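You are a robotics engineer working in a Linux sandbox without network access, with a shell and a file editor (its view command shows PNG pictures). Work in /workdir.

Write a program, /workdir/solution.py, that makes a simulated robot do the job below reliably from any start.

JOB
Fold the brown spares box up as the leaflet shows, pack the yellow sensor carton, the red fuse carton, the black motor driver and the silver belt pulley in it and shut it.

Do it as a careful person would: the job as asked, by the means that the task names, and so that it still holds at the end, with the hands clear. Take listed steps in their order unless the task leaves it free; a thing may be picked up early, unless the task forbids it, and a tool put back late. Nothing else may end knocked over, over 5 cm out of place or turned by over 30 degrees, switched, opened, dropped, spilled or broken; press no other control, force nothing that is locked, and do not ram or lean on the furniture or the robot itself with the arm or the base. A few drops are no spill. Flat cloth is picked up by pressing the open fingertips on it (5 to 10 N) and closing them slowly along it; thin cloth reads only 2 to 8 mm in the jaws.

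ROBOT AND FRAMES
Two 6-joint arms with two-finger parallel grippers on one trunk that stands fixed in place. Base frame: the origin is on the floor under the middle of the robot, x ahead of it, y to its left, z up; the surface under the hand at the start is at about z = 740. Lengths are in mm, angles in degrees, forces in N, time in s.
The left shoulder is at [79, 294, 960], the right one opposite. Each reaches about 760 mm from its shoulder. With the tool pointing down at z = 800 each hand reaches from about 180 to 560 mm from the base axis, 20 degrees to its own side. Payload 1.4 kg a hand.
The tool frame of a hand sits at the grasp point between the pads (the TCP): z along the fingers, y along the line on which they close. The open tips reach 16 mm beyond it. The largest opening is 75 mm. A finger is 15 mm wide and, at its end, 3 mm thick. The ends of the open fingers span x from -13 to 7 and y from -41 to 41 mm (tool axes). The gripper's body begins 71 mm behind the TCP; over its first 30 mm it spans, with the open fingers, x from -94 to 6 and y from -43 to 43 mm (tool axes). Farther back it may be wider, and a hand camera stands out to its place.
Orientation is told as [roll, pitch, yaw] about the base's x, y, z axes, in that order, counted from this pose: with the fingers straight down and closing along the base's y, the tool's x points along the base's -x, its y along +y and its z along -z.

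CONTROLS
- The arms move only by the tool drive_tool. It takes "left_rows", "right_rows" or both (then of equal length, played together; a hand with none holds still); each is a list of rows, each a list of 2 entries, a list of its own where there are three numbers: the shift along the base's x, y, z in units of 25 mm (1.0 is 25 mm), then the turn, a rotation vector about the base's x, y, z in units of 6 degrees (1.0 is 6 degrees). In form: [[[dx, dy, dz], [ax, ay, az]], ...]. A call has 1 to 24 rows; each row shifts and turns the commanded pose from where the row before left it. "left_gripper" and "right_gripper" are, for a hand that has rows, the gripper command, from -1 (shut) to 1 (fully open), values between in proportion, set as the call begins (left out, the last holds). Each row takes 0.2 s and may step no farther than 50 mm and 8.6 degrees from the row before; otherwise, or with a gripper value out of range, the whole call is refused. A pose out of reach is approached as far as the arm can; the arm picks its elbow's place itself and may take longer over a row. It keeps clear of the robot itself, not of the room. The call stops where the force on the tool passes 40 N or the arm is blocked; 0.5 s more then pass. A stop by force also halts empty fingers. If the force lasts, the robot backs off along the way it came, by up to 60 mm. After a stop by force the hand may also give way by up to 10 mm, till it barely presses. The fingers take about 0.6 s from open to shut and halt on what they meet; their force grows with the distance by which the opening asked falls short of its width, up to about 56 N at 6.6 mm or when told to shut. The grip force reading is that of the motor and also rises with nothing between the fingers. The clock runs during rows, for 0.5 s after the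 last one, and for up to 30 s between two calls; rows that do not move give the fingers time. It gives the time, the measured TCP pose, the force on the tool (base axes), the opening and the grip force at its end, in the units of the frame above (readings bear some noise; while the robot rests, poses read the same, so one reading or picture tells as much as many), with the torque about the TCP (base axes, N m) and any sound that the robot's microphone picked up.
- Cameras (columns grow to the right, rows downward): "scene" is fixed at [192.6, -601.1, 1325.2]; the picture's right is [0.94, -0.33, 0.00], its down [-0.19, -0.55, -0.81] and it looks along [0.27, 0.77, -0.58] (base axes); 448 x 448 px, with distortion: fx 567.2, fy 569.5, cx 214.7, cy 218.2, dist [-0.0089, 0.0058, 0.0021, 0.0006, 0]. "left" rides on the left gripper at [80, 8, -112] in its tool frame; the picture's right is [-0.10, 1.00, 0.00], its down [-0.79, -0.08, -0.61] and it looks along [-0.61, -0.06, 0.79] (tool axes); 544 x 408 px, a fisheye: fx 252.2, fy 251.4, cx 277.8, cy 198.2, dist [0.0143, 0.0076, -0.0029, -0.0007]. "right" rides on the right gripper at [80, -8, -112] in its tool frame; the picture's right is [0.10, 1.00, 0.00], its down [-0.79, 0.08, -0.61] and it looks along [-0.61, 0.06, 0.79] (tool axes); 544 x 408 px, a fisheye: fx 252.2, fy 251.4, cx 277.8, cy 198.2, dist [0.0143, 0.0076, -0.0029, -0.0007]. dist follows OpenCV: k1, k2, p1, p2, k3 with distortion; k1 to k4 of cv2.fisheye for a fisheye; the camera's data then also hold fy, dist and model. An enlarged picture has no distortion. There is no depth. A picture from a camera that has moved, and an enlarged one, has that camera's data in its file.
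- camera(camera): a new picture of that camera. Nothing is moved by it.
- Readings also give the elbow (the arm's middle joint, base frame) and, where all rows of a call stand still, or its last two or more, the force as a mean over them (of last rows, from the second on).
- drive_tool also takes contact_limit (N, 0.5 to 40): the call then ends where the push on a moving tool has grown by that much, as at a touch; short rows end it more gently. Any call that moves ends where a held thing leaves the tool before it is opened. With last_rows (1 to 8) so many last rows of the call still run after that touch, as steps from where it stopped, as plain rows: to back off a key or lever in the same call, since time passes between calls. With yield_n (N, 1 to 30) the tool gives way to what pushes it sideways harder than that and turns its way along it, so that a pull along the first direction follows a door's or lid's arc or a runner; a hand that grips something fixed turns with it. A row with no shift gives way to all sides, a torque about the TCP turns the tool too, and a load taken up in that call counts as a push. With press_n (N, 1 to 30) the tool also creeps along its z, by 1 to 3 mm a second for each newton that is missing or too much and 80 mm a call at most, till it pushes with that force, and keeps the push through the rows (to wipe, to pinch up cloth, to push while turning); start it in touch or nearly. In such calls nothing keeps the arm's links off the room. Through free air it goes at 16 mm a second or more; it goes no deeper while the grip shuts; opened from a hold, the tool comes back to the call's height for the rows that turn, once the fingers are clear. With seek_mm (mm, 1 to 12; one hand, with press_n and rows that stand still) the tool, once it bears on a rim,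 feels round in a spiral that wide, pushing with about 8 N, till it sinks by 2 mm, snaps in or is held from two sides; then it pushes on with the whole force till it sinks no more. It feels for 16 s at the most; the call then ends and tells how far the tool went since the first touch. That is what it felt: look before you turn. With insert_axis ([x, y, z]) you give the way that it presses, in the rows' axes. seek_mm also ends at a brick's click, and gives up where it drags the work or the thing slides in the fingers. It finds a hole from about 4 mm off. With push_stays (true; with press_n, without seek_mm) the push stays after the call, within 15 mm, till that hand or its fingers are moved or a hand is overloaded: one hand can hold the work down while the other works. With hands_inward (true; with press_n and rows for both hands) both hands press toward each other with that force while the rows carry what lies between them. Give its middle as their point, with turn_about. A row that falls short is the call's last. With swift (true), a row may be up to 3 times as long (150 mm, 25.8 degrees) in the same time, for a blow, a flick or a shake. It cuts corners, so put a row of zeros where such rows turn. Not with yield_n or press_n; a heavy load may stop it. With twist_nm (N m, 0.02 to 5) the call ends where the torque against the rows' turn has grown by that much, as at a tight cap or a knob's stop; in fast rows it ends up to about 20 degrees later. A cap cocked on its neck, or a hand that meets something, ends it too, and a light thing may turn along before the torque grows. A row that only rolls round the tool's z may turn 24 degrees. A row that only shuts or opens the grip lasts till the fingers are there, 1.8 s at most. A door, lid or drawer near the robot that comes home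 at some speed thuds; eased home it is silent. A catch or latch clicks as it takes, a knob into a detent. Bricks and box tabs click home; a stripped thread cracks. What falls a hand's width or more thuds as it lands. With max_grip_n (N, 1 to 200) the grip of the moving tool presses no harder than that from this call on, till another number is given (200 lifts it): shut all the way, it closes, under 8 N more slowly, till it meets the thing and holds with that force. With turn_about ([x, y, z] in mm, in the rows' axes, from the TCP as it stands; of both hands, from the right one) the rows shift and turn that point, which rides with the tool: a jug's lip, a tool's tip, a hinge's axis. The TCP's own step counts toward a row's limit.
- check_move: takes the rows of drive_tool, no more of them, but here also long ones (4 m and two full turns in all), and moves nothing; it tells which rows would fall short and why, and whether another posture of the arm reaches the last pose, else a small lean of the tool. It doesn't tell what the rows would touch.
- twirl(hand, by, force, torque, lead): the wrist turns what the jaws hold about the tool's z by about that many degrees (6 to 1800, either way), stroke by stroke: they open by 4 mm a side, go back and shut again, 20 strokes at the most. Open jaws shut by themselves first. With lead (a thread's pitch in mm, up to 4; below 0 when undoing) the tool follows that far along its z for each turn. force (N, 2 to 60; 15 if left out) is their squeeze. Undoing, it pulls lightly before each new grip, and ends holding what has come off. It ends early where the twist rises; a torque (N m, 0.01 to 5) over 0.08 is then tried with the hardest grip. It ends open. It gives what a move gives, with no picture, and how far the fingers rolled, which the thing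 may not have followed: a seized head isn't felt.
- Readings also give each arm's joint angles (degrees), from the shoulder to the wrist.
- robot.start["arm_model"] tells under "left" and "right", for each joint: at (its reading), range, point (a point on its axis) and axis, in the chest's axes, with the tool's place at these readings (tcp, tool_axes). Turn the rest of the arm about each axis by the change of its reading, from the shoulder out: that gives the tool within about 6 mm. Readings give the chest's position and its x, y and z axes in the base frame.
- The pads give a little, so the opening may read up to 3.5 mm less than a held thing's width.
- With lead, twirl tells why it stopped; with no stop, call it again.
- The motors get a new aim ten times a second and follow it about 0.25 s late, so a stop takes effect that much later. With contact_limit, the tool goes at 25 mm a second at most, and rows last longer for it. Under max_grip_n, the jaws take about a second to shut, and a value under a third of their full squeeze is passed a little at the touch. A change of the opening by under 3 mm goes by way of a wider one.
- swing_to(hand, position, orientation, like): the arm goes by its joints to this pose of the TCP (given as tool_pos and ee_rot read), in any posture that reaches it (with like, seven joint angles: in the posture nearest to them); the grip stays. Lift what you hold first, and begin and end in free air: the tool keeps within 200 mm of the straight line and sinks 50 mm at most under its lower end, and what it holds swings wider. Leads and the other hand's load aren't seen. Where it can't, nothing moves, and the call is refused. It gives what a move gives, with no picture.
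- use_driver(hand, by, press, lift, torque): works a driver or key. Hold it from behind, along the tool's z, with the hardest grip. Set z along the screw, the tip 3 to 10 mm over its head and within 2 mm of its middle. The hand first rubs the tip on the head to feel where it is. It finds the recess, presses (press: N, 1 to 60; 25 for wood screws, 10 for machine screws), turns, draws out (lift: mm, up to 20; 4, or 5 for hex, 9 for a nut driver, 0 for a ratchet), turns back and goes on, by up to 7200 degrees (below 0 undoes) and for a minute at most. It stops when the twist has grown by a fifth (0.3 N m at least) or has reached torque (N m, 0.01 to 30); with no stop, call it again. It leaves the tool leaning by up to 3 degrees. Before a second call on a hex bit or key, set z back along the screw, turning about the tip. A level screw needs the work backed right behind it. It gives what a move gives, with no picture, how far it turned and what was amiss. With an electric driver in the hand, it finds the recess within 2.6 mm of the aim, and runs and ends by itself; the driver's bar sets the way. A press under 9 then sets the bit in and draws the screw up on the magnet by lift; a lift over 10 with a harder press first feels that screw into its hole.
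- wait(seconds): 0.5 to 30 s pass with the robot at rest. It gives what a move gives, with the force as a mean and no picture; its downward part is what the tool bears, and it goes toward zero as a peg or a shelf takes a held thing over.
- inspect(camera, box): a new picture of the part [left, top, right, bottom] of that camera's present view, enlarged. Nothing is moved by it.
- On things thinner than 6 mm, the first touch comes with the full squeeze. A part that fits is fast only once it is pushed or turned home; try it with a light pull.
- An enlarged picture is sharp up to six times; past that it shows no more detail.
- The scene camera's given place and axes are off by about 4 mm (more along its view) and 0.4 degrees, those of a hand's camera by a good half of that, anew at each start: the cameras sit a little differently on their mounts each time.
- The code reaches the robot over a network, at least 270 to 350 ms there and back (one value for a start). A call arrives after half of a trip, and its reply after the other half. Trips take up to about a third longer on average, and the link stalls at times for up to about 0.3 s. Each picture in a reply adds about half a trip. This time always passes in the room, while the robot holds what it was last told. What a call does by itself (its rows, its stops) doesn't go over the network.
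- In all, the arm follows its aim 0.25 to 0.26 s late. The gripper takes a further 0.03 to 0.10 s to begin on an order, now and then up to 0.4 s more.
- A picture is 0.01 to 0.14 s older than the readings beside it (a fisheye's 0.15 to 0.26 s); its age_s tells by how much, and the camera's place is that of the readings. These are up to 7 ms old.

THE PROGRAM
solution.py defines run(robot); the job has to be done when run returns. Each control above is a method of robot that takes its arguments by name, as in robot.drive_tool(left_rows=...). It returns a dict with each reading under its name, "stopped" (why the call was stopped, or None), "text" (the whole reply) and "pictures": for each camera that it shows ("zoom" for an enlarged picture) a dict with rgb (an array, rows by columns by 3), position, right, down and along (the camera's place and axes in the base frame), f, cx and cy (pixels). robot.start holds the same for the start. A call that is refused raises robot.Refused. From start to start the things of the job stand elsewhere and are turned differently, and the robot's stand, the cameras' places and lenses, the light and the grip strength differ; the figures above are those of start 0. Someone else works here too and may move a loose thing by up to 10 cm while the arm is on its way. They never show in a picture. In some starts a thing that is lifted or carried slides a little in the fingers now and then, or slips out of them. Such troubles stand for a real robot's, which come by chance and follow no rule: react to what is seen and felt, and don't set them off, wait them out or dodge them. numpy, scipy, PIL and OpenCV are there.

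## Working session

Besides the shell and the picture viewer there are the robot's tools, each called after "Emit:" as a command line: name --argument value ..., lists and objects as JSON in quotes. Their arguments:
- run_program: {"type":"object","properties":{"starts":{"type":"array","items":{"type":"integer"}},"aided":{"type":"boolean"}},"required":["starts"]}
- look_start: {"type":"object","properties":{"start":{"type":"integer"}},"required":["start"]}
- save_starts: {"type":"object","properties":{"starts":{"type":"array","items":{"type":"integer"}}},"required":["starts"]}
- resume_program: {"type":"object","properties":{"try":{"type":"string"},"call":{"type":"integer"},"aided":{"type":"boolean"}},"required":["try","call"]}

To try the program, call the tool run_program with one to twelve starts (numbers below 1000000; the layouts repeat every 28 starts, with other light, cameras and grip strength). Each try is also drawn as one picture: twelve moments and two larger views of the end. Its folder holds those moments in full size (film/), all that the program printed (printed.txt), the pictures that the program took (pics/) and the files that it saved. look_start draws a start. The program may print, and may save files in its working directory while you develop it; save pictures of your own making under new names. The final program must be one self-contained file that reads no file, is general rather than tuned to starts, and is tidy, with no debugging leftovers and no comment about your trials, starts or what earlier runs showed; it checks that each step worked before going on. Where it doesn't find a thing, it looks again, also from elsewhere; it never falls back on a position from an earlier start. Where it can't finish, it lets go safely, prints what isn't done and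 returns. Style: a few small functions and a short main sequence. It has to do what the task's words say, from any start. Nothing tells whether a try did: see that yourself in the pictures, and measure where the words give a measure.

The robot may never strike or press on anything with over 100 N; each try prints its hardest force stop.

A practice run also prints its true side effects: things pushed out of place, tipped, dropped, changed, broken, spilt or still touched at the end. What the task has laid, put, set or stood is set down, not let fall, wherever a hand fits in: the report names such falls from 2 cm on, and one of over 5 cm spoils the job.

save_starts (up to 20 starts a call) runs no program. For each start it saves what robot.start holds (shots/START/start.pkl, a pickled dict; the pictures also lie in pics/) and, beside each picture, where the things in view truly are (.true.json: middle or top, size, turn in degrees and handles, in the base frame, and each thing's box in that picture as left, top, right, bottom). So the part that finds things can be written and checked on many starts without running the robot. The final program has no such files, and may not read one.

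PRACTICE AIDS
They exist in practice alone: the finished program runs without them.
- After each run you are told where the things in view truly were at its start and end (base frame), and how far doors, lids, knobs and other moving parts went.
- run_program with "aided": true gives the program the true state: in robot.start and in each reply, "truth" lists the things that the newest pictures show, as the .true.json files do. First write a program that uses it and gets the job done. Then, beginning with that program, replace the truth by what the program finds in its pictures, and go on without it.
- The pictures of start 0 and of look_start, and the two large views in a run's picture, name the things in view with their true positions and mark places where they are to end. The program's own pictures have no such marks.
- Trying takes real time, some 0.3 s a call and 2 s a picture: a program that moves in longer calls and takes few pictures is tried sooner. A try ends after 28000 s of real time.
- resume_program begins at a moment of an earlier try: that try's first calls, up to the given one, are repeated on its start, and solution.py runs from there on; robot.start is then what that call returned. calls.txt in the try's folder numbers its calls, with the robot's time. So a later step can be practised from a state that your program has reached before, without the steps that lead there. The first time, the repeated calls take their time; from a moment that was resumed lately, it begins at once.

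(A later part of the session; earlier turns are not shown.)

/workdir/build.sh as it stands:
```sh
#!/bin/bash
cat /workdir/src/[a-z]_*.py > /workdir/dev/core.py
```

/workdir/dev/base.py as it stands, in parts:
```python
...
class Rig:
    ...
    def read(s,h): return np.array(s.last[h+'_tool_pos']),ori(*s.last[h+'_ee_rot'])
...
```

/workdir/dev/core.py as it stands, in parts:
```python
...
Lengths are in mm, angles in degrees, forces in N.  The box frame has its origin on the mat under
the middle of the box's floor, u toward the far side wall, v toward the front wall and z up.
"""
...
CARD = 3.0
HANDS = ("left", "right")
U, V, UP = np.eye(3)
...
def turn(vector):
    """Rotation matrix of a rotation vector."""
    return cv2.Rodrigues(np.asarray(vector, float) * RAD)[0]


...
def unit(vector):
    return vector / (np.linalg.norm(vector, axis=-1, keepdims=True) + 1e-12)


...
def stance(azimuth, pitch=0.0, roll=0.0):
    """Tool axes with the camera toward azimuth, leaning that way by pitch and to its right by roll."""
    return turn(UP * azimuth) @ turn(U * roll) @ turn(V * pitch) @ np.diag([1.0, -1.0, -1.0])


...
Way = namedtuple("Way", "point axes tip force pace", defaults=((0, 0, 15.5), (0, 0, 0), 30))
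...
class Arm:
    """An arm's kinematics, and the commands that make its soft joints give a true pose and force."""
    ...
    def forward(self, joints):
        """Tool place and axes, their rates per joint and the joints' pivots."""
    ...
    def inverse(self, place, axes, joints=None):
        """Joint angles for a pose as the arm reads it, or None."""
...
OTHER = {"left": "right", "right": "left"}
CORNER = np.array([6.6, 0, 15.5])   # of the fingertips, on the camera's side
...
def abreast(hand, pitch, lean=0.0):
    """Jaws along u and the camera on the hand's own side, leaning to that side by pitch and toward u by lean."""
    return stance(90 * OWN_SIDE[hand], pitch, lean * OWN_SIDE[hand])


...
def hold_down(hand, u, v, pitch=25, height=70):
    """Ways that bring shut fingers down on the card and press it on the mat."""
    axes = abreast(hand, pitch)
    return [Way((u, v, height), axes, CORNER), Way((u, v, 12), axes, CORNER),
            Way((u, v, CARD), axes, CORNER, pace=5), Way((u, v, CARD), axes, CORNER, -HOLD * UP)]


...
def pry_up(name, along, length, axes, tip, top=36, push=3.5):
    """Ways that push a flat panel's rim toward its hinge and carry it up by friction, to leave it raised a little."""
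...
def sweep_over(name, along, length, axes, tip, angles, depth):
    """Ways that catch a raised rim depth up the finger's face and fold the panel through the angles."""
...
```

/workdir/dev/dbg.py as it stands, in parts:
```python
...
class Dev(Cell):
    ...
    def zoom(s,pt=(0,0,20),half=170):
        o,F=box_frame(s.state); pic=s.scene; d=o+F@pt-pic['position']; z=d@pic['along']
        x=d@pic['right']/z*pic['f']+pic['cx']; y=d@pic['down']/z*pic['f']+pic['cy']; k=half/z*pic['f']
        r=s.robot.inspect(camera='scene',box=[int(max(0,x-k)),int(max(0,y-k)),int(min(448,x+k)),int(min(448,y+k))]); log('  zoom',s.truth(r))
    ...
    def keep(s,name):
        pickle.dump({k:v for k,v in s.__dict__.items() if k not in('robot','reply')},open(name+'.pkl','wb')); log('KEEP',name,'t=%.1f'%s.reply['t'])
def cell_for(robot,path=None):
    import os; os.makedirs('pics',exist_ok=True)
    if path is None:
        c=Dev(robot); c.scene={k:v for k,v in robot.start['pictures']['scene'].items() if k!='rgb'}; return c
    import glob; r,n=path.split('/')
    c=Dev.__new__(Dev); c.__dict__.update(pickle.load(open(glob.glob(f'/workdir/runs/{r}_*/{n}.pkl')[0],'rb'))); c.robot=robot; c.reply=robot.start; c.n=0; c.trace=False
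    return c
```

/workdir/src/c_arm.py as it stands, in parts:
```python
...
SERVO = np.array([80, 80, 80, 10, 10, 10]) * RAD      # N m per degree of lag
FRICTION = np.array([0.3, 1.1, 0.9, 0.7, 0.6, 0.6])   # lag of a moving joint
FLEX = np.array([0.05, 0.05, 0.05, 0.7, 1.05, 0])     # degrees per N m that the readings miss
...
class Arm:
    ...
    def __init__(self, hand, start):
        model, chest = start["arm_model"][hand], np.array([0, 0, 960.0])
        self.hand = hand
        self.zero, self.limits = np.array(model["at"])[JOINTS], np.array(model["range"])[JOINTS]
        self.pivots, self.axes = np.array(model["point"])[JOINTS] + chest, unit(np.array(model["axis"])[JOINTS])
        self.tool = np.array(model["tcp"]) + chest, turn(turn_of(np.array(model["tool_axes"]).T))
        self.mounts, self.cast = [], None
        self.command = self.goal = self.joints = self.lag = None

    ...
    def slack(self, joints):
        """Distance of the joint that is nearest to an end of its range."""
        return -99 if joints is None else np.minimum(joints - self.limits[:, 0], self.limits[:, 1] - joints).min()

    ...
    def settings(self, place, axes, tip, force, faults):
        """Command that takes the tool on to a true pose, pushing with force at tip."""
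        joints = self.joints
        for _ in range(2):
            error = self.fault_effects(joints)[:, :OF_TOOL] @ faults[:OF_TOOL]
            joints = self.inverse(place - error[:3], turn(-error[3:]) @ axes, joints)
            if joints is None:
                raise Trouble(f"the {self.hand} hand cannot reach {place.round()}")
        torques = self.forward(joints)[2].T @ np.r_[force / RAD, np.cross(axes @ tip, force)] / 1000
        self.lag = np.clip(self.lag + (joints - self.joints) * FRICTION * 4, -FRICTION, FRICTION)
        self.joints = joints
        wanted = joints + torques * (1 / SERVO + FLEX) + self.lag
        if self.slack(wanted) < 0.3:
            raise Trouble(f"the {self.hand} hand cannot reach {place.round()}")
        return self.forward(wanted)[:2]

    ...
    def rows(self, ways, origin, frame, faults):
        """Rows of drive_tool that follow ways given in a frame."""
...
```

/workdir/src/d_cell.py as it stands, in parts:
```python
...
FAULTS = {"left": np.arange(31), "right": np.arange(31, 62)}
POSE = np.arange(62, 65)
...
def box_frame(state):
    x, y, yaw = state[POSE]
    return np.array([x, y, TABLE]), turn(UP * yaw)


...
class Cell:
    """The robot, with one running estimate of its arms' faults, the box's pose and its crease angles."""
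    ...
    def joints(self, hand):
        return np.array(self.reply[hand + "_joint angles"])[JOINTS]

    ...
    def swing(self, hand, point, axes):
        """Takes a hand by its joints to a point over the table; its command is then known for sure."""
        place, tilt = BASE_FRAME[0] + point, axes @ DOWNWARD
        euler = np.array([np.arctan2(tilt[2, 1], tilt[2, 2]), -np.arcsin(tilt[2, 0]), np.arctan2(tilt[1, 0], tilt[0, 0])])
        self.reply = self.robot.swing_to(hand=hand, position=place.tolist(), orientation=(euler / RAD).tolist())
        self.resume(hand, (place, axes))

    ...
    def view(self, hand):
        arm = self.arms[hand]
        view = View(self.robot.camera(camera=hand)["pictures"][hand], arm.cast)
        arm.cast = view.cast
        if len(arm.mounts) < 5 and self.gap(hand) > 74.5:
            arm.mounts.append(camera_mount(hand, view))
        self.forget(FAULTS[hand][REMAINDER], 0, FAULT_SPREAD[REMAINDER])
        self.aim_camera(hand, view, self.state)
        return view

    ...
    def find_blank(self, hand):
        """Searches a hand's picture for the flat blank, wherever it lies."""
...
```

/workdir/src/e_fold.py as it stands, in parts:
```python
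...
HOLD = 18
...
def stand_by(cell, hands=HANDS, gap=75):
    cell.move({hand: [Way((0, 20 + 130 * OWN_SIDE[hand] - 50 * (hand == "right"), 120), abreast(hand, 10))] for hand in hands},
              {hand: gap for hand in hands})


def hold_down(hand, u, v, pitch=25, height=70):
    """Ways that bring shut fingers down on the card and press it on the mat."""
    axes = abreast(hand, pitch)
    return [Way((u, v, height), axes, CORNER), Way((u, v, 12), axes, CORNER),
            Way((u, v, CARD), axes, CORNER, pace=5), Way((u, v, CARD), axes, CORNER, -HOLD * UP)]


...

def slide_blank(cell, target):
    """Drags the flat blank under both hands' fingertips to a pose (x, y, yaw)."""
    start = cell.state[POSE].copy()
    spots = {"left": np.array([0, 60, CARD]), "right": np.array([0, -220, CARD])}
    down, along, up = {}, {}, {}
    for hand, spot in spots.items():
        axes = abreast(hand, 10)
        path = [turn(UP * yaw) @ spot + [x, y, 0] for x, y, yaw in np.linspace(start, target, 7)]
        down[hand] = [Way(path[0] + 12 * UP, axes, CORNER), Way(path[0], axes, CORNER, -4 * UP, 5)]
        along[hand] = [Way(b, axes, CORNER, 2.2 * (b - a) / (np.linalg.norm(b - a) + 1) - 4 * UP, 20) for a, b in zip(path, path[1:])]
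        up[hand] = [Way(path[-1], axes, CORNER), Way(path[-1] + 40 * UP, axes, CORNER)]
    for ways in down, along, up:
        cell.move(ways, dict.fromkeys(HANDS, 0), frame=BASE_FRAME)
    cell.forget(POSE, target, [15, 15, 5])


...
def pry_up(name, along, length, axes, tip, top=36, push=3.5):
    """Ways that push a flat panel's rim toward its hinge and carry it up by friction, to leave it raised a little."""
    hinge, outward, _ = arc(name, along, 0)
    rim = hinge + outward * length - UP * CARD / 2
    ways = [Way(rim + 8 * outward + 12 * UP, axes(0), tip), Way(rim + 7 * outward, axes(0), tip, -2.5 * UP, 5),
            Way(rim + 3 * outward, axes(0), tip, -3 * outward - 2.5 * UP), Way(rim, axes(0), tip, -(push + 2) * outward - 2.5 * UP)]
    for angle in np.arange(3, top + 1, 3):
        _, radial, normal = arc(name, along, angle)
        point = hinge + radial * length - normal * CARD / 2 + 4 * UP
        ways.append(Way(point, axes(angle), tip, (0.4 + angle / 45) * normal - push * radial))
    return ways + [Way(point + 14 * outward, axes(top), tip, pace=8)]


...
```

Emit:
run_program --starts '[9,4]'

```text
start 9: the program ran to its end; ended at 219 s after 618 calls; force stops 0; side effects: none; picture: runs/028_start9/film.png
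truly, at the start (base frame, mm): brown spares box middle [354.0, 124.0, 741.0], turned 170.0 degrees; yellow sensor carton middle [570.0, 225.0, 750.0], turned 67.0 degrees; brown spares box inside top [354.0, 123.0, 743.0], turned 170.0 degrees; red fuse carton middle [559.0, 81.0, 750.0], turned -37.0 degrees; black motor driver middle [539.0, -68.0, 749.0], turned -92.0 degrees; silver belt pulley middle [473.0, -204.0, 750.0], turned 125.0 degrees; yellow lead middle [410.0, -462.0, 743.0]; yellow plug middle [253.0, -461.0, 746.0], turned -90.0 degrees; yellow lead middle [410.0, -422.0, 743.0]; yellow plug middle [253.0, -421.0, 746.0], turned -90.0 degrees; yellow lead middle [410.0, -382.0, 743.0]; brown spares box right side middle [246.0, 143.0, 741.0], turned to -0.0 degrees (shut 90.0, open 0.0); yellow plug middle [253.0, -381.0, 746.0], turned -90.0 degrees; brown spares box right front ear middle [263.0, 244.0, 741.0], turned to -0.0 degrees (shut 90.0, open 0.0); brown spares box front wall middle [371.0, 225.0, 741.0], turned to -0.0 degrees (shut 90.0, open 0.0); yellow lead middle [410.0, -342.0, 743.0]
truly, at the end (base frame, mm): brown spares box middle [354.0, 124.0, 741.0], turned 170.0 degrees; yellow sensor carton middle [570.0, 225.0, 750.0], turned 67.0 degrees; brown spares box inside top [354.0, 123.0, 743.0], turned 170.0 degrees; red fuse carton middle [559.0, 81.0, 750.0], turned -37.0 degrees; black motor driver middle [539.0, -68.0, 749.0], turned -92.0 degrees; silver belt pulley middle [473.0, -204.0, 750.0], turned 125.0 degrees; brown spares box lid flap middle [306.0, -163.0, 741.0], turned to 0.0 degrees (shut 90.0, open 0.0); brown spares box front wall middle [371.0, 225.0, 741.0], turned to -0.0 degrees (shut 90.0, open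 0.0); brown spares box wall top middle [376.0, 254.0, 741.0], turned to -0.0 degrees (shut 90.0, open 0.0); brown spares box right front ear middle [263.0, 244.0, 741.0], turned to -0.0 degrees (shut 90.0, open 0.0); brown spares box inner wall middle [381.0, 282.0, 741.0], turned to -0.0 degrees (shut 90.0, open 0.0); brown spares box right side middle [246.0, 143.0, 741.0], turned to -0.0 degrees (shut 90.0, open 0.0); brown spares box lid middle [321.0, -72.0, 741.0], turned to 0.0 degrees (shut 90.0, open 0.0); brown spares box left lid wing middle [418.0, -92.0, 741.0], turned to 0.0 degrees (shut 90.0, open 0.0); brown spares box left front ear middle [479.0, 207.0, 741.0], turned to -0.0 degrees (shut 90.0, open 0.0); yellow plug middle [253.0, -341.0, 746.0], turned -90.0 degrees
truly, parts that move: brown spares box right side turns from 90 (shut) to 0 (open) degrees: -0 at the start, -0 to -0 on the way, -0 at the end; brown spares box right front ear turns from 90 (shut) to 0 (open) degrees: -0 at the start, -0 to -0 on the way, -0 at the end; brown spares box front wall turns from 90 (shut) to 0 (open) degrees: -0 at the start, -0 to -0 on the way, -0 at the end; brown spares box wall top turns from 90 (shut) to 0 (open) degrees: -0 at the start, -0 to -0 on the way, -0 at the end; brown spares box inner wall turns from 90 (shut) to 0 (open) degrees: -0 at the start, -0 to -0 on the way, -0 at the end; brown spares box left front ear turns from 90 (shut) to 0 (open) degrees: -0 at the start, -0 to -0 on the way, -0 at the end; brown spares box left side turns from 90 (shut) to 0 (open) degrees: -0 at the start, -0 to -0 on the way, -0 at the end; brown spares box lid flap turns from 90 (shut) to 0 (open) degrees: 0 at the start, 0 to 0 on the way, 0 at the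 end

start 4: the program ran to its end; ended at 210 s after 645 calls; force stops 0; side effects: none; picture: runs/028_start4/film.png
truly, at the start (base frame, mm): brown spares box middle [284.0, 63.0, 741.0], turned 178.0 degrees; yellow sensor carton middle [443.0, 269.0, 750.0], turned -93.0 degrees; brown spares box inside top [284.0, 61.0, 743.0], turned 178.0 degrees; red fuse carton middle [472.0, 111.0, 750.0], turned 179.0 degrees; black motor driver middle [540.0, 26.0, 749.0], turned 141.0 degrees; silver belt pulley middle [563.0, -193.0, 750.0], turned 159.0 degrees; brown spares box inner wall middle [289.0, 222.0, 741.0], turned to -0.0 degrees (shut 90.0, open 0.0); brown spares box wall top middle [288.0, 194.0, 741.0], turned to -0.0 degrees (shut 90.0, open 0.0); brown spares box front wall middle [287.0, 165.0, 741.0], turned to -0.0 degrees (shut 90.0, open 0.0); brown spares box left front ear middle [397.0, 162.0, 741.0], turned to -0.0 degrees (shut 90.0, open 0.0); yellow plug middle [203.0, -421.0, 746.0], turned -90.0 degrees; yellow plug middle [203.0, -461.0, 746.0], turned -90.0 degrees; yellow lead middle [360.0, -422.0, 743.0]; yellow plug middle [203.0, -381.0, 746.0], turned -90.0 degrees; yellow lead middle [360.0, -462.0, 743.0]; yellow lead middle [360.0, -382.0, 743.0]
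truly, at the end (base frame, mm): brown spares box middle [284.0, 63.0, 741.0], turned 178.0 degrees; yellow sensor carton middle [443.0, 269.0, 750.0], turned -93.0 degrees; brown spares box inside top [284.0, 61.0, 743.0], turned 178.0 degrees; red fuse carton middle [472.0, 111.0, 750.0], turned 179.0 degrees; black motor driver middle [540.0, 26.0, 749.0], turned 141.0 degrees; silver belt pulley middle [563.0, -193.0, 750.0], turned 159.0 degrees; brown spares box inner wall middle [289.0, 222.0, 741.0], turned to -0.0 degrees (shut 90.0, open 0.0); brown spares box wall top middle [288.0, 194.0, 741.0], turned to -0.0 degrees (shut 90.0, open 0.0); brown spares box lid flap middle [275.0, -229.0, 741.0], turned to 0.0 degrees (shut 90.0, open 0.0); brown spares box left lid wing middle [377.0, -143.0, 741.0], turned to 0.0 degrees (shut 90.0, open 0.0); brown spares box front wall middle [287.0, 165.0, 741.0], turned to -0.0 degrees (shut 90.0, open 0.0); brown spares box lid middle [278.0, -136.0, 741.0], turned to 0.0 degrees (shut 90.0, open 0.0); brown spares box left front ear middle [397.0, 162.0, 741.0], turned to -0.0 degrees (shut 90.0, open 0.0); yellow lead middle [360.0, -342.0, 743.0]; brown spares box right front ear middle [178.0, 169.0, 741.0], turned to -0.0 degrees (shut 90.0, open 0.0); brown spares box right lid wing middle [179.0, -137.0, 741.0], turned to 0.0 degrees (shut 90.0, open 0.0)
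truly, parts that move: brown spares box inner wall turns from 90 (shut) to 0 (open) degrees: -0 at the start, -0 to -0 on the way, -0 at the end; brown spares box wall top turns from 90 (shut) to 0 (open) degrees: -0 at the start, -0 to -0 on the way, -0 at the end; brown spares box front wall turns from 90 (shut) to 0 (open) degrees: -0 at the start, -0 to -0 on the way, -0 at the end; brown spares box left front ear turns from 90 (shut) to 0 (open) degrees: -0 at the start, -0 to -0 on the way, -0 at the end; brown spares box right front ear turns from 90 (shut) to 0 (open) degrees: -0 at the start, -0 to -0 on the way, -0 at the end; brown spares box left side turns from 90 (shut) to 0 (open) degrees: -0 at the start, -0 to -0 on the way, -0 at the end; brown spares box lid flap turns from 90 (shut) to 0 (open) degrees: 0 at the start, 0 to 0 on the way, 0 at the end; brown spares box left lid wing turns from 90 (shut) to 0 (open) degrees: 0 at the start, 0 to 0 on the way, 0 at the end
```

```bash
cd /workdir; python3 - <<'E'
import pickle,glob,re
from collections import Counter
o=sum([pickle.load(open(f,'rb')) for f in glob.glob('runs/028*/coll.pkl')],[]); print(len(o))
for x in o[:8]: print(x[0],re.sub(r'; (no clear|another).*','',x[-1])[:260])
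E
```

```text
1257
right right hand would fall short: row 11, 12, 13, 14, 15, 16, 17, 18, 19, 20, 21, 22, 23, 24 (row 11: the arm would meet the other arm; short by 7.0 mm and 0.0 degrees
right every row is in reach
right right hand would fall short: row 22, 23, 24 (row 22: the arm would meet the other arm; short by 12.0 mm and 0.0 degrees
right right hand would fall short: row 14, 15, 16, 17, 18, 19, 20, 21, 22, 23, 24 (row 14: the arm would meet the other arm; short by 5.0 mm and 0.0 degrees
left left hand would fall short: row 15, 16, 17, 18, 19, 20, 21, 22, 23, 24 (row 15: the arm would meet the other arm; short by 10.0 mm and 0.0 degrees
right right hand would fall short: row 6, 7, 8, 9, 10, 11, 12, 13, 14, 15, 16, 17, 18, 19, 20, 21, 22, 23, 24 (row 6: the arm would meet the other arm; short by 9.0 mm and 0.0 degrees
left every row is in reach
right right hand would fall short: row 22, 23, 24 (row 22: the arm would meet the other arm; short by 10.0 mm and 0.0 degrees
```

```bash
cd /workdir; cat > dev/coll.py <<'E'
import pickle,numpy as np
from core import *
_st=pickle.load(open('/workdir/shots/9/start.pkl','rb')); ARMS={h:Arm(h,_st) for h in HANDS}
def links(h,p,R):
    a=ARMS[h]; q=a.inverse(p,R)
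    if q is None: return None
    p,R,Jm,pt=a.forward(q); ax=Jm[3:].T
    def fr(o,x,y): x=unit(x-y*(x@y)); return o,np.stack([x,y,np.cross(x,y)],1)
    c=p+R@[-44,0,-166.6]; z=R[:,2]; out=unit(np.cross(ax[3],-z)); 
    return [(p,R*[1,1 if h=='left' else -1,1]),fr(c,np.cross(ax[3],unit(pt[3]-c-ax[3]*((pt[3]-c)@ax[3]))),ax[3]),fr(pt[3],pt[3]-pt[2],ax[3]),fr(pt[2],pt[2]-pt[1],ax[3])]
def centres(F,L,S): return np.array([F[l][0]+F[l][1]@s[:3] for l,s in zip(L,S)])
try: L_,S_=pickle.load(open('/workdir/dev/spheres.pkl','rb'))
except Exception: pass
def clearance(a,b):
    A,B=centres(links('left',*a),L_,S_),centres(links('right',*b),L_,S_)
    d=np.linalg.norm(A[:,None]-B,axis=-1)-S_[:,3][:,None]-S_[:,3]; k=np.unravel_index(d.argmin(),d.shape)
    return d.min(),k
def plate(h,a):
    A=centres(links(h,*a),L_,S_)[L_<2]
    d=np.hypot(np.maximum(A[:,0]-PLATE[0],0),np.maximum(np.abs(A[:,2]-PLATE[1])-PLATE[2],0))-S_[L_<2,3]
    return d.min()
PLATE=[170,855,25]
E
cat > tmp/fitcoll.py <<'E'
import sys,re,glob; sys.path.insert(0,'dev')
from coll import *
from collections import Counter
np.set_printoptions(precision=1,suppress=True,linewidth=200)
o=sum([pickle.load(open(f,'rb')) for f in glob.glob('runs/028*/coll.pkl')],[]); data=[]; body=[]; cnt=Counter()
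for n,(m,p0,p1,Rm,po,Ro,t) in enumerate(o):
    k=re.findall(r'(left|right) hand would fall short: row ([\d, ]+) \(row (\d+): (.*?); short by ([\d.]+) mm',t)
    P=np.linspace(p0,p1,22); d=unit(p0-p1)
    if not k: stop,hit=p1,0
    elif len(k)==1 and k[0][0]==m and int(k[0][2])>3:
        stop=P[int(k[0][2])-3]+d*(float(k[0][4])-3); hit=1 if 'other arm' in k[0][3] else 2 if 'body' in k[0][3] else 0
    else: cnt['skip']+=1; continue
    cnt[hit]+=1
    if hit==2: body.append((m,stop,Rm))
    if po is None: continue
    Fo=links(OTHER[m],po,Ro); L=np.linalg.norm(p0-stop)
    for j,b in enumerate(np.arange(0,L,25)):
        F=links(m,stop+d*b,Rm)
        if F: data.append(({m:F,OTHER[m]:Fo},hit==1 and j==0,n))
print(cnt,len(data)); pickle.dump(body,open('tmp/body.pkl','wb'))
S=np.array([(0,0,0,9,7),(0,-8,0,-12,13),(0,-20,0,-36,20),(0,-35,0,-55,22),(0,-10,27,-80,18),(0,-10,-27,-80,18),(0,-78,27,-80,18),(0,-78,-27,-80,18),(0,-44,27,-80,18),(0,-44,-27,-80,18),(0,-44,0,-110,33),(0,-44,0,-135,33),(0,-44,0,-160,30),(0,86,8,-120,22),(0,50,5,-118,12),(0,15,3,-118,12),(0,-84,0,-105,15),
 (1,0,0,0,33),(1,35,0,0,33),(1,65,0,0,33),(1,-35,0,0,25),(1,60,0,-40,30),(1,60,0,40,30),(1,30,0,50,30),(1,30,0,-50,30),(2,0,15,0,35),(2,0,-15,0,35),(2,-45,0,10,36),(2,-90,0,20,36),(2,-135,0,30,36),(2,-180,0,45,36),(2,-240,0,30,45),(3,0,0,0,45),(3,-70,0,0,40)],float)
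L=S[:,0].astype(int); S=S[:,1:]; S[:,3]+=5
O={h:np.array([[F[h][l][0] for l in L] for F,_,_ in data],'f4') for h in HANDS}; Q={h:np.array([[F[h][l][1] for l in L] for F,_,_ in data],'f4') for h in HANDS}
hit=np.array([d[1] for d in data]); val=np.array([d[2]%6==0 for d in data]); S0=S.copy(); mom=0*S; vv=0*S; rng=np.random.default_rng(0)
def ev(i):
    c={h:O[h][i]+np.einsum('nkij,kj->nki',Q[h][i],S[:,:3].astype('f4')) for h in HANDS}
    v=c['left'][:,:,None]-c['right'][:,None]; n=np.linalg.norm(v,axis=-1); return v/n[...,None],n-S[:,3][:,None]-S[:,3]
print('init',np.percentile(ev(np.flatnonzero(hit))[1].min((1,2)),[5,25,50,75,95]))
N=2500
for it in range(N):
    i=np.r_[rng.choice(np.flatnonzero(hit&~val),100),rng.choice(np.flatnonzero(~hit&~val),100)]
    u,d=ev(i); m=d.min((1,2)); T=8*(1-it/N)+.5; w=np.exp(-(d-m[:,None,None])/T); w/=w.sum((1,2))[:,None,None]
    r=np.clip(np.where(hit[i],m,np.minimum(m,0)),-5,5); w*=r[:,None,None]
    g=np.zeros_like(S); g[:,3]=-w.sum((0,2))-w.sum((0,1)); wu=w[...,None]*u
    g[:,:3]=np.einsum('nkij,nki->kj',Q['left'][i],wu.sum(2))-np.einsum('nkij,nki->kj',Q['right'][i],wu.sum(1)); g+=(S-S0)*.02
    mom=.9*mom+.1*g; vv=.99*vv+.01*g*g; S=S-.5*(1.03-it/N)*mom/(np.sqrt(vv/(1-.99**(it+1)))+.5); S[:,3]=np.maximum(S[:,3],3)
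for nm,k in (('train',~val),('val',val)): print(nm,np.percentile(ev(np.flatnonzero(hit&k))[1].min((1,2)),[2,10,50,90,98]),np.percentile(ev(np.flatnonzero(~hit&k))[1].min((1,2)),[.5,2]))
d=ev(np.flatnonzero(hit))[1]; a=d.reshape(len(d),-1).argmin(1); use=np.bincount(np.r_[a//len(S),a%len(S)],minlength=len(S))
print('; '.join('%d %s %d'%(l,s.round().astype(int),u) for l,s,u in zip(L,S,use)).replace('  ',' ')); pickle.dump((L,S),open('dev/spheres.pkl','wb'))
E
python3 tmp/fitcoll.py
```

```text
Counter({1: 575, 2: 288, 'skip': 216, 0: 178}) 3497
init [-40.2 -30.4 -21.9 -12.7  -4.3]
train [-5.7 -3.1  0.1  4.   7.3] [-18.4  -9.6]
val [-8.7 -4.7  1.4  7.4 12.7] [-15.3  -8.4]
0 [ 3 -2 9 3] 1; 0 [ -8  3 -11  5] 0; 0 [-32 11 -36  9] 15; 0 [-35  6 -58  7] 8; 0 [-16 28 -85  8] 9; 0 [ 0 -37 -76  4] 10; 0 [-97 18 -76  6] 90; 0 [-91 -41 -77  6] 65; 0 [-55 26 -85  7] 23; 0 [-52 -47 -80  5] 24; 0 [ -26 -21 -112  8] 12; 0 [ -51 -25 -138  9] 44; 0 [ -68  -9 -151  6] 22; 0 [ 87  1 -119  14] 17; 0 [ 48  6 -122  7] 5; 0 [ 14  -1 -127  4] 6; 0 [ -90  -9 -106  7] 90; 1 [ 12 -28  3  7] 19; 1 [38 20 21 10] 22; 1 [78 14 -8 18] 178; 1 [-39 25 29  7] 21; 1 [ 78 -10 -12 21] 255; 1 [83 0 29 16] 82; 1 [ 37 -33 46  8] 27; 1 [ 45 -1 -36  8] 18; 2 [12 38 -8 12] 27; 2 [ 6 -37 -10 15] 34; 2 [-37 -10 -19 23] 13; 2 [-101  8  13  20] 1; 2 [-137  -8  36  30] 0; 2 [-180  -1  45  40] 0; 2 [-240  0  30  50] 0; 3 [ 0 0 0 50] 0; 3 [-70  0  0 45] 0
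```

```bash
cd /workdir; cat > tmp/t3.py <<'E'
import sys; sys.path.insert(0,'dev')
from coll import *
import coll
from scipy.optimize import least_squares
np.set_printoptions(precision=1,suppress=True,linewidth=200)
b=pickle.load(open('tmp/body.pkl','rb'))
G=np.array([(6,43,-71,0),(6,-43,-71,0),(-94,43,-71,0),(-94,-43,-71,0),(6,43,-101,0),(6,-43,-101,0),(-94,43,-101,0),(-94,-43,-101,0),(-44,0,-130,30),(-44,0,-160,30),(85,8,-120,18),(0,0,10,7),(-20,0,-30,15)],float)
A=[];R=[]
for m,p,Q in b:
    F=links(m,p,Q)
    if F: A.append(centres(F,[0]*len(G),G)); R.append((*p,))
A=np.array(A);R=np.array(R)
def res(x): return (np.hypot(np.maximum(A[...,0]-x[0],0),np.maximum(np.abs(A[...,2]-x[1])-x[2],0))+np.minimum(A[...,0]-x[0],0)*(np.abs(A[...,2]-x[1])<x[2])-G[:,3]).min(1)
r=least_squares(res,[170,855,40],loss='soft_l1',f_scale=3); print(r.x,np.percentile(res(r.x),[2,10,25,50,75,90,98]))
e=res(r.x); print(np.c_[R,e][np.argsort(-e)[:12]])
E
python3 tmp/t3.py
```

```text
[155.3 441.7 431.6] [-14.9  -7.3  -4.    0.4   3.    5.7  10.8]
[[ 194.    84.5  784.7   24.5]
 [ 189.    62.   795.6   19.7]
 [ 205.   -24.6  793.3   15.5]
 [ 201.   172.2  780.2   13.3]
 [ 183.    79.2  774.    12.4]
 [ 202.   -73.4  798.4   11.8]
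 [ 212.  -205.1  781.8   10.4]
 [ 216.   153.3  792.8    9.6]
 [ 220.    68.8  792.8    9.5]
 [ 178.   136.3  791.9    8.7]
 [ 198.  -102.5  798.3    8.2]
 [ 177.   156.1  780.2    8.1]]
```

```bash
cd /workdir; python3 - <<'E'
s=open('src/c_arm.py').read()
s=s.replace("FRICTION = np.array([0.3, 1.1, 0.9, 0.7, 0.6, 0.6])   # lag of a moving joint","FRICTION = np.array([0.3, 1.05, 0.7, 0.7, 0.6, 0.55])  # lag of a slowly moving joint")
s=s.replace("""        self.lag = np.clip(self.lag + (joints - self.joints) * FRICTION * 4, -FRICTION, FRICTION)
        self.joints = joints
        wanted = joints + torques * (1 / SERVO + FLEX) + self.lag
""","""        most = FRICTION * (1 - 0.3 * np.clip((np.abs(joints - self.joints) - 0.5) / 2, 0, 1))
        self.lag, self.joints = np.clip(self.lag + (joints - self.joints) * FRICTION * 4, -most, most), joints
        wanted = joints + torques * (1 / SERVO + FLEX) + self.lag + self.trim
""")
s=s.replace("self.mounts, self.cast = [], None","self.mounts, self.cast, self.trim = [], None, np.zeros(6)")
open('src/c_arm.py','w').write(s)
s=open('src/d_cell.py').read()
s=s.replace("""        arm.cast = view.cast
""","""        arm.cast = view.cast
        if not arm.goal[2].any():
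            arm.trim += 0.25 * np.clip(arm.joints - self.joints(hand), -1, 1)
""")
open('src/d_cell.py','w').write(s)
s=open('dev/coll.py').read()
s=s[:s.index('def plate')]+'''G=np.array([(6,43,-71,0),(6,-43,-71,0),(-94,43,-71,0),(-94,-43,-71,0),(6,43,-101,0),(6,-43,-101,0),(-94,43,-101,0),(-94,-43,-101,0),(-44,0,-130,30),(-44,0,-160,30),(85,8,-120,18),(0,0,10,7),(-20,0,-30,15)],float)
def plate(a):
    A=a[0]+G[:,:3]@a[1].T
    return (np.hypot(np.maximum(A[:,0]-155,0),np.maximum(A[:,2]-880,0))+np.minimum(A[:,0]-155,0)*(A[:,2]<880)-G[:,3]).min()
class Dry(Cell):
    """runs the actions without a robot and notes the least clearances"""
    def __init__(s,pose):
        class R: start=_st
        Cell.__init__(s,R); s.state[POSE]=pose; s.notes=[]; s.gaps=dict.fromkeys(HANDS,75)
        for h,y in (('left',200),('right',-140)):
            a=s.arms[h]; a.command=np.array([330,y,880.]),abreast(h,10); a.joints=a.inverse(*a.command); a.goal=*a.command,np.zeros(3)
    def look(s,*a,**k):
        class V: agreeing=100
        return V
    def gap(s,h): return s.gaps[h]
    def move(s,ways,gaps=None,hold=1,frame=None):
        frame=frame or box_frame(s.state); P={}; sl=99
        for h in HANDS:
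            a=s.arms[h]; p,R=a.command; P[h]=[(p,R)]
            for d,w in a.rows(ways.get(h,[]),*frame,s.state[FAULTS[h]]):
                p=p+np.array(d)*25; R=turn(np.array(w)*6)@R; P[h].append((p,R))
            if len(P[h])>1: sl=min([sl]+[a.slack(a.inverse(*x)) for x in P[h][1::3]])
        n=max(map(len,P.values())); c=[]
        for i in list(range(1,n,2))+[n-1]:
            x=[P[h][min(i,len(P[h])-1)] for h in HANDS]; c.append((clearance(*x)[0],min(map(plate,x))))
        g=[s.arms[h].goal[:2] for h in HANDS]; c=np.array(c)
        s.notes.append((min(c[:,0].min(),clearance(*g)[0]),c[:,1].min(),sl,n))
POSES=[(350,70,0),(325,70,0),(395,50,0),(340,50,-10),(340,90,10),(330,130,30)]
def dry(name,f,poses=POSES):
    out=[]
    for p in poses:
        c=Dry(p)
        try: f(c); N=np.array(c.notes); out.append('%3.0f@%d %3.0f@%d %2.0f'%(N[:,0].min(),N[:,0].argmin(),N[:,1].min(),N[:,1].argmin(),N[:,2].min()))
        except Trouble as e: out.append('REACH@%d %s'%(len(c.notes),str(e).split()[1]))
    print('%-22s'%name,' | '.join(out))
'''
open('dev/coll.py','w').write(s)
E
./build.sh; cat > tmp/t4.py <<'E'
import sys; sys.path.insert(0,'dev')
from coll import *
def side(s,al,fp,hu,hv,hp,hl=0):
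    def f(c):
        name='far side' if s>0 else 'near side'
        tip=CORNER+[0,-s*2.3,0]; ax=lambda a: abreast('left',fp,-s*max(10 if s>0 else 20,a-8))
        w=pry_up(name,al,50.5,ax,tip); h=hold_down('right',-s*hu,hv,hp)
        c.move({'left':[w[0]._replace(point=w[0].point+50*UP)],'right':h[:1]}); c.move({'right':h[1:]}); c.move({'left':w})
        c.move({'left':sweep_over(name,al,50.5,lambda a:abreast('left',fp,-s*(5 if s>0 else max(5,22-a/4))),tip,np.arange(15,136,10),12)})
    return f
for s in (1,-1):
  for a in [(40,15,40,-50,25),(55,15,30,-40,35),(55,20,30,-40,35),(55,15,30,-40,45),(55,25,20,-30,45)]: dry(str((s,)+a).replace(' ',''),side(s,*a))
E
python3 tmp/t4.py
```

```text
(1,40,15,40,-50,25)     -8@3  76@1 42 |  -6@3  53@1 42 | -11@3 117@1 36 | -12@3  52@1 41 |  -9@3  74@1 42 |   7@3  76@2 39
(1,55,15,30,-40,35)     11@3  76@2 42 |  11@3  54@2 42 |  11@3 118@1 37 |  11@3  50@1 41 |  11@3  82@1 43 |  11@3  90@2 36
(1,55,20,30,-40,35)     11@3  76@2 42 |  11@3  54@2 43 |  11@3 118@1 41 |  11@3  50@1 41 |  11@3  82@1 43 |  11@3  90@2 32
(1,55,15,30,-40,45)     15@3  69@1 42 |  15@3  46@1 41 |  15@3 111@1 37 |  15@3  35@1 37 |  15@3  84@1 43 |  15@3 100@1 36
(1,55,25,20,-30,45)     19@3  78@1 42 |  19@3  55@1 43 |  19@3 120@1 41 |  19@3  45@1 40 |  19@3  91@1 42 |  19@3  99@3 28
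(-1,40,15,40,-50,25)     7@0  31@3 39 |   9@2   6@3 36 |   8@0  76@3 38 |  -1@0  25@3 38 |  -5@2  13@3 37 |   9@3 -14@3 30
(-1,55,15,30,-40,35)    -2@0  31@3 39 |   1@0   6@3 34 |  -4@0  76@3 38 |  -4@0  28@3 37 |   3@0  10@3 34 |  12@3 -22@3 28
(-1,55,20,30,-40,35)     7@0  30@3 35 |   7@0   6@3 30 |   7@0  75@3 39 |  13@0  31@3 38 |  13@3   9@3 30 |  13@3 -29@3 23
(-1,55,15,30,-40,45)    10@0  31@3 39 |  13@0   6@3 34 |  13@0  76@3 38 |  15@3  28@3 37 |  14@0  10@3 34 |  14@3 -22@3 28
(-1,55,25,20,-30,45)    21@3  30@3 32 |  21@3   5@3 27 |  21@3  75@3 40 |  21@3  35@3 35 |  21@3   6@3 26 |  21@3 -36@3 18
```

```bash
cd /workdir; python3 - <<'E'
s=open('dev/coll.py').read()
s=s.replace("c.append((clearance(*x)[0],min(map(plate,x))))","k=clearance(*x); c.append((k[0],min(map(plate,x)),*k[1]))")
s=s.replace("s.notes.append((min(c[:,0].min(),clearance(*g)[0]),c[:,1].min(),sl,n))","k=clearance(*g); k=(k[0],*k[1]) if k[0]<c[:,0].min() else c[c[:,0].argmin(),[0,2,3]]; s.notes.append((k[0],c[:,1].min(),sl,n,k[1],k[2]))")
s=s.replace("'%3.0f@%d %3.0f@%d %2.0f'%(N[:,0].min(),N[:,0].argmin(),","'%3.0f@%d(%d,%d) %3.0f@%d %2.0f'%(N[:,0].min(),N[:,0].argmin(),*N[N[:,0].argmin(),4:],")
s=s.replace("def dry(name,f,poses=POSES):","def dry(name,f,poses=POSES[:1]+POSES[2:]):")
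open('dev/coll.py','w').write(s)
E
python3 tmp/t4.py
```

```text
(1,40,15,40,-50,25)     -8@3(7,19)  76@1 42 | -11@3(7,19) 117@1 36 | -12@3(7,21)  52@1 41 |  -9@3(7,19)  74@1 42 |   7@3(16,19)  76@2 39
(1,55,15,30,-40,35)     11@3(7,6)  76@2 42 |  11@3(7,6) 118@1 37 |  11@3(7,6)  50@1 41 |  11@3(7,6)  82@1 43 |  11@3(7,6)  90@2 36
(1,55,20,30,-40,35)     11@3(7,6)  76@2 42 |  11@3(7,6) 118@1 41 |  11@3(7,6)  50@1 41 |  11@3(7,6)  82@1 43 |  11@3(7,6)  90@2 32
(1,55,15,30,-40,45)     15@3(7,6)  69@1 42 |  15@3(7,6) 111@1 37 |  15@3(7,6)  35@1 37 |  15@3(7,6)  84@1 43 |  15@3(7,6) 100@1 36
(1,55,25,20,-30,45)     19@3(7,6)  78@1 42 |  19@3(7,6) 120@1 41 |  19@3(7,6)  45@1 40 |  19@3(7,6)  91@1 42 |  19@3(7,6)  99@3 28
(-1,40,15,40,-50,25)     7@0(19,7)  31@3 39 |   8@0(19,7)  76@3 38 |  -1@0(19,7)  25@3 38 |  -5@2(21,25)  13@3 37 |   9@3(21,20) -14@3 30
(-1,55,15,30,-40,35)    -2@0(21,7)  31@3 39 |  -4@0(21,7)  76@3 38 |  -4@0(21,7)  28@3 37 |   3@0(21,7)  10@3 34 |  12@3(6,7) -22@3 28
(-1,55,20,30,-40,35)     7@0(21,7)  30@3 35 |   7@0(21,7)  75@3 39 |  13@0(21,7)  31@3 38 |  13@3(6,7)   9@3 30 |  13@3(6,7) -29@3 23
(-1,55,15,30,-40,45)    10@0(21,7)  31@3 39 |  13@0(21,7)  76@3 38 |  15@3(6,7)  28@3 37 |  14@0(21,7)  10@3 34 |  14@3(6,7) -22@3 28
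(-1,55,25,20,-30,45)    21@3(6,7)  30@3 32 |  21@3(6,7)  75@3 40 |  21@3(6,7)  35@3 35 |  21@3(6,7)   6@3 26 |  21@3(6,7) -36@3 18
```

```bash
cd /workdir; cat > tmp/t4.py <<'E'
import sys; sys.path.insert(0,'dev')
from coll import *
def hold(axes,u,v,height=70):
    return [Way((u, v, height), axes, CORNER), Way((u, v, 12), axes, CORNER),Way((u, v, CARD), axes, CORNER, pace=5), Way((u, v, CARD), axes, CORNER, -HOLD * UP)]
def side(s,al,fp,hu,hv,az,hp,hr):
    def f(c):
        name='far side' if s>0 else 'near side'
        tip=CORNER+[0,-s*2.3,0]; ax=lambda a: abreast('left',fp,-s*max(10 if s>0 else 20,a-8))
        w=pry_up(name,al,50.5,ax,tip); h=hold(stance(az,hp,-hr),hu,hv)
        c.move({'left':[w[0]._replace(point=w[0].point+50*UP)],'right':h[:1]}); c.notes.clear(); c.move({'right':h[1:]}); c.move({'left':w})
        c.move({'left':sweep_over(name,al,50.5,lambda a:abreast('left',fp,-s*(5 if s>0 else max(5,22-a/4))),tip,np.arange(15,136,10),12)})
    return f
P=[(350,70,0),(330,70,-8),(395,50,5),(350,130,30)]
for s in (1,-1):
  for a in [(50,15,-25*s,-40,180,0,20),(50,15,-25*s,-40,180,10,25),(50,20,-25*s,-40,210,15,20),(50,20,-25*s,-40,160,-5,20),(50,20,-25*s,-40,180,-10,25)]: dry(str((s,)+a).replace(' ',''),side(s,*a),P)
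E
python3 tmp/t4.py
```

```text
(1,50,15,-25,-40,180,0,20)   1@0(7,19)  50@0 47 |   1@0(7,21)  19@0 46 |   6@0(7,19) 104@0 40 |  11@1(7,9) 115@0 30
(1,50,15,-25,-40,180,10,25)  17@1(7,7)  16@0 47 |  17@1(7,7) -16@0 46 |  17@1(7,7)  69@0 40 |  17@1(7,7)  86@0 42
(1,50,20,-25,-40,210,15,20)   2@1(7,7)  43@0 50 |   2@1(7,7)   6@0 44 |   2@1(7,7) 100@0 45 |   2@1(7,7) 127@2 37
(1,50,20,-25,-40,160,-5,20)  29@2(6,19)  49@0 50 |  26@2(6,19)  20@0 44 |  34@1(7,9) 100@0 45 |  34@1(7,9) 101@0 37
(1,50,20,-25,-40,180,-10,25)  16@1(6,19)  80@0 50 |   9@1(6,19)  44@0 44 |  22@1(7,9) 140@0 38 | REACH@0 right
(-1,50,15,25,-40,180,0,20)  43@1(6,13)  31@2 39 |  43@1(6,13)  17@2 36 |  43@1(6,13)  70@2 40 | REACH@0 right
(-1,50,15,25,-40,180,10,25)  48@1(6,13)  31@2 39 |  47@2(21,19)  17@2 36 |  44@0(6,13)  70@2 43 |  39@2(21,25)   1@2 33
(-1,50,20,25,-40,210,15,20)  53@1(21,9)  30@2 36 |  51@1(21,9)  20@2 33 |  44@1(21,25)  69@2 47 | REACH@0 right
(-1,50,20,25,-40,160,-5,20)  29@1(6,13)  30@2 36 |  29@1(6,13)  20@2 33 |  29@1(6,13)  69@2 47 | REACH@0 right
(-1,50,20,25,-40,180,-10,25)  68@2(6,13)  30@2 36 |  68@2(6,13)  20@2 33 |  68@2(6,13)  69@2 24 | REACH@0 right
```

```bash
cd /workdir; python3 - <<'E'
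s=open('src/e_fold.py').read()
a=s.index('def hold_down'); b=s.index('def slide_blank')
s=s[:a]+'''def press_ways(u, v, axes, height=70):
    """Ways that bring shut fingers down on the card and press it on the mat."""
    return [Way((u, v, height), axes, CORNER), Way((u, v, 16), axes, CORNER),
            Way((u, v, CARD), axes, CORNER, pace=5), Way((u, v, CARD), axes, CORNER, -HOLD * UP)]


'''+s[b:]
s=s.replace("""    ways = [Way(rim + 8 * outward + 12 * UP, axes(0), tip), Way(rim + 7 * outward, axes(0), tip, -2.5 * UP, 5),
""","""    ways = [Way(rim + 11 * outward + 16 * UP, axes(0), tip), Way(rim + 10 * outward, axes(0), tip, pace=5),
            Way(rim + 10 * outward, axes(0), tip, -2.5 * UP),
""")
open('src/e_fold.py','w').write(s)
E
./build.sh; cat > solution.py <<'E'
import sys; sys.path.insert(0,'/workdir/dev')
from dbg import *
def run(robot):
    c=cell_for(robot)
    c.swing('left',(320,190,170),stance(170)); c.swing('right',(320,-130,170),stance(190))
    c.find_blank('left'); c.look('right')
    stand_by(c); c.look('left'); c.look('right')
    slide_blank(c,np.array([355,50,4.]))
    stand_by(c); c.look('left'); c.look('right')
    c.keep('flat')
    s=1; name='far side'
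    tip=CORNER+[0,-s*2.3,0]; ax=lambda a: abreast('left',20,-s*max(10,a-8))
    w=pry_up(name,50,50.5,ax,tip)
    h=press_ways(-25,-40,stance(160,-5,-20))
    c.move({'left':[w[0]._replace(point=w[0].point+50*UP)],'right':h[:1]},dict.fromkeys(HANDS,0)); c.look('left'); c.look('right')
    c.move({'right':h[1:]}); c.keep('held')
    c.trace=2
    c.move({'left':w})
    c.move({'left':sweep_over(name,50,50.5,lambda a:abreast('left',20,-s*5),tip,np.arange(15,136,10),12)})
    c.zoom()
E
```

```text
(no output)
```

Emit:
run_program --starts '[9]' --aided true

```text
start 9: the program ran to its end; ended at 53 s after 34 calls; force stops 0; side effects: spares box is still touched; picture: runs/029_start9/film.png
truly, at the start (base frame, mm): brown spares box middle [354.0, 124.0, 741.0], turned 170.0 degrees; yellow sensor carton middle [570.0, 225.0, 750.0], turned 67.0 degrees; brown spares box inside top [354.0, 123.0, 743.0], turned 170.0 degrees; red fuse carton middle [559.0, 81.0, 750.0], turned -37.0 degrees; black motor driver middle [539.0, -68.0, 749.0], turned -92.0 degrees; silver belt pulley middle [473.0, -204.0, 750.0], turned 125.0 degrees; yellow lead middle [410.0, -462.0, 743.0]; yellow plug middle [253.0, -461.0, 746.0], turned -90.0 degrees; yellow lead middle [410.0, -422.0, 743.0]; yellow plug middle [253.0, -421.0, 746.0], turned -90.0 degrees; yellow lead middle [410.0, -382.0, 743.0]; brown spares box right side middle [246.0, 143.0, 741.0], turned to -0.0 degrees (shut 90.0, open 0.0); yellow plug middle [253.0, -381.0, 746.0], turned -90.0 degrees; brown spares box right front ear middle [263.0, 244.0, 741.0], turned to -0.0 degrees (shut 90.0, open 0.0); brown spares box front wall middle [371.0, 225.0, 741.0], turned to -0.0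 degrees (shut 90.0, open 0.0); yellow lead middle [410.0, -342.0, 743.0]
truly, at the end (base frame, mm): brown spares box middle [350.0, 75.0, 741.0], turned 179.0 degrees; yellow sensor carton middle [570.0, 225.0, 750.0], turned 67.0 degrees; brown spares box inside top [350.0, 73.0, 743.0], turned 179.0 degrees; red fuse carton middle [559.0, 81.0, 750.0], turned -37.0 degrees; black motor driver middle [539.0, -68.0, 749.0], turned -92.0 degrees; silver belt pulley middle [473.0, -204.0, 750.0], turned 125.0 degrees; brown spares box back wall middle [348.0, -28.0, 742.0], turned to 0.2 degrees (shut 90.0, open 0.0); brown spares box front wall middle [351.0, 177.0, 742.0], turned to 0.1 degrees (shut 90.0, open 0.0); brown spares box wall top middle [352.0, 206.0, 742.0], turned to 0.0 degrees (shut 90.0, open 0.0); brown spares box left front ear middle [461.0, 175.0, 742.0], turned to 0.0 degrees (shut 90.0, open 0.0); brown spares box left side middle [459.0, 73.0, 742.0], turned to 0.1 degrees (shut 90.0, open 0.0); brown spares box right back ear middle [239.0, -25.0, 742.0], turned to 0.2 degrees (shut 90.0, open 0.0); brown spares box right side middle [240.0, 76.0, 742.0], turned to 0.1 degrees (shut 90.0, open 0.0); brown spares box inner wall middle [352.0, 234.0, 742.0], turned to 0.0 degrees (shut 90.0, open 0.0); brown spares box left back ear middle [458.0, -29.0, 742.0], turned to 0.1 degrees (shut 90.0, open 0.0); brown spares box lid middle [347.0, -125.0, 742.0], turned to -0.3 degrees (shut 90.0, open 0.0)
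truly, parts that move: brown spares box right side turns from 90 (shut) to 0 (open) degrees: -0 at the start, -0 to 0.1 on the way, 0.1 at the end; brown spares box right front ear turns from 90 (shut) to 0 (open) degrees: -0 at the start, -0 to -0 on the way, 0 at the end; brown spares box front wall turns from 90 (shut) to 0 (open) degrees: -0 at the start, -0 to 0.1 on the way, 0.1 at the end; brown spares box wall top turns from 90 (shut) to 0 (open) degrees: -0 at the start, -0 to -0 on the way, 0 at the end; brown spares box inner wall turns from 90 (shut) to 0 (open) degrees: -0 at the start, -0 to -0 on the way, 0 at the end; brown spares box right back ear turns from 90 (shut) to 0 (open) degrees: 0 at the start, 0 to 0.2 on the way, 0.2 at the end; brown spares box lid flap turns from 90 (shut) to 0 (open) degrees: 0 at the start, 0 to 0.1 on the way, 0.1 at the end; brown spares box lid turns from 90 (shut) to 0 (open) degrees: 0 at the start, -0.3 to 0 on the way, -0.3 at the end
```

```bash
cd /workdir; ./lg
```

```text
/workdir/runs/029_start9
 look 1 l 313 [360. 124.2 -10.8] 
 look 2 r 295 [364.6 122.7 -10.3] 
t9 l [0 150 120] e[-5.3 -0.4 -2.7] g75.1 r [0 -160 120] e[-0.8 -0.7 -2.] g75.0 (354, 124, 741, -10, 0)
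 look 3 l 198 [362.1 124.7 -10.1] 
 look 4 r 214 [360.3 123.7 -10.4] 
t13 l [371 183 3] e[-5.2 0.5 -1.4] g0.0 r [321 -93 3] e[-4.6 -3.3 -2.3] g0.0 (354, 124, 741, -10, 0)
t16 l [351 110 3] e[0.6 -0.8 -0.6] g0.0 r [370 -169 3] e[3.1 -4.6 -2.2] g0.0 (353, 71, 741, -3, 0)
t18 l [351 110 43] e[1.7 -0.2 0.5] g0.0 r [370 -169 43] e[2.8 -0.7 1.7] g0.0 (353, 71, 741, -3, 0)
t20 l [0 150 120] e[0.8 -0.3 1.1] g75.2 r [0 -160 120] e[-0.1 -2.6 -0.5] g74.8 (353, 71, 741, -3, 0)
 look 5 l 233 [358.3 68.2 -3.5] 
 look 6 r 218 [359.2 68.7 -4.] 
KEEP flat t=19.7
t26 l [146 50 66] e[-0.1 1.1 2.2] g0.0 r [-25 -40 70] e[-2. -1.6 -1.4] g0.0 (353, 71, 741, -3, 0)
 look 7 l 171 [358.8 68.5 -4.] 
 look 8 r 239 [358.8 70.1 -3.4] 
t30 r [-25 -40 3] e[-1.7 -5.6 -2.9] g0.0 (353, 71, 741, -3, 0)
KEEP held t=29.5
t32 l [144 50 0] e[-1.8 0.7 0.6] g0.0 (353, 71, 741, -3, 0)
t33 l [138 50 0] e[1.4 1.2 -1.] g0.0 (353, 71, 741, -3, 0)
t35 l [135 50 7] e[-2.9 0.4 -5.5] g0.0 FS=1 (353, 71, 741, -3, 0)
t36 l [134 50 12] e[-3.1 0.6 -8.2] g0.0 FS=5 (353, 71, 741, -3, 0)
t37 l [133 50 17] e[-3.1 0.8 -8.6] g0.0 FS=10 (353, 72, 741, -3, 0)
t38 l [132 50 22] e[-26.8 5.7 -17.] g0.0 (351, 73, 741, -2, 0)
t40 l [130 50 27] e[-45.6 6.8 -24.2] g0.0 (351, 73, 741, -2, 0)
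t41 l [127 50 32] e[-43.8 6.6 -28.] g0.0 (351, 73, 741, -2, 0)
t42 l [140 50 34] e[-5.1 -2.2 -3.] g0.0 (351, 73, 741, -2, 0)
t44 l [136 50 2] e[-6.2 -2.4 -1.3] g0.0 (351, 73, 741, -2, 0)
t46 l [129 50 18] e[-1.7 -1.6 -9.2] g0.0 FS=9 (351, 73, 741, -2, 0)
t47 l [117 50 30] e[-25.1 3.8 -14.] g0.0 (350, 75, 741, -1, 0)
t48 l [102 50 38] e[-20.7 2.3 -8.5] g0.0 (350, 75, 741, -1, 0)
t50 l [84 50 40] e[-27. 6.5 -11.6] g0.0 (350, 75, 741, -1, 0)
t51 l [69 50 37] e[-30.8 6.7 -12.4] g0.0 (350, 75, 741, -1, 0)
t52 l [58 50 30] e[-33.1 7.7 -14.3] g0.0 (350, 75, 741, -1, 0)
 zoom (350, 75, 741, -1, 0)
000_left 000_right 000_scene 003_left 004_right 007_left 008_right 015_left 016_right 019_left 020_right 042_zoom 
```

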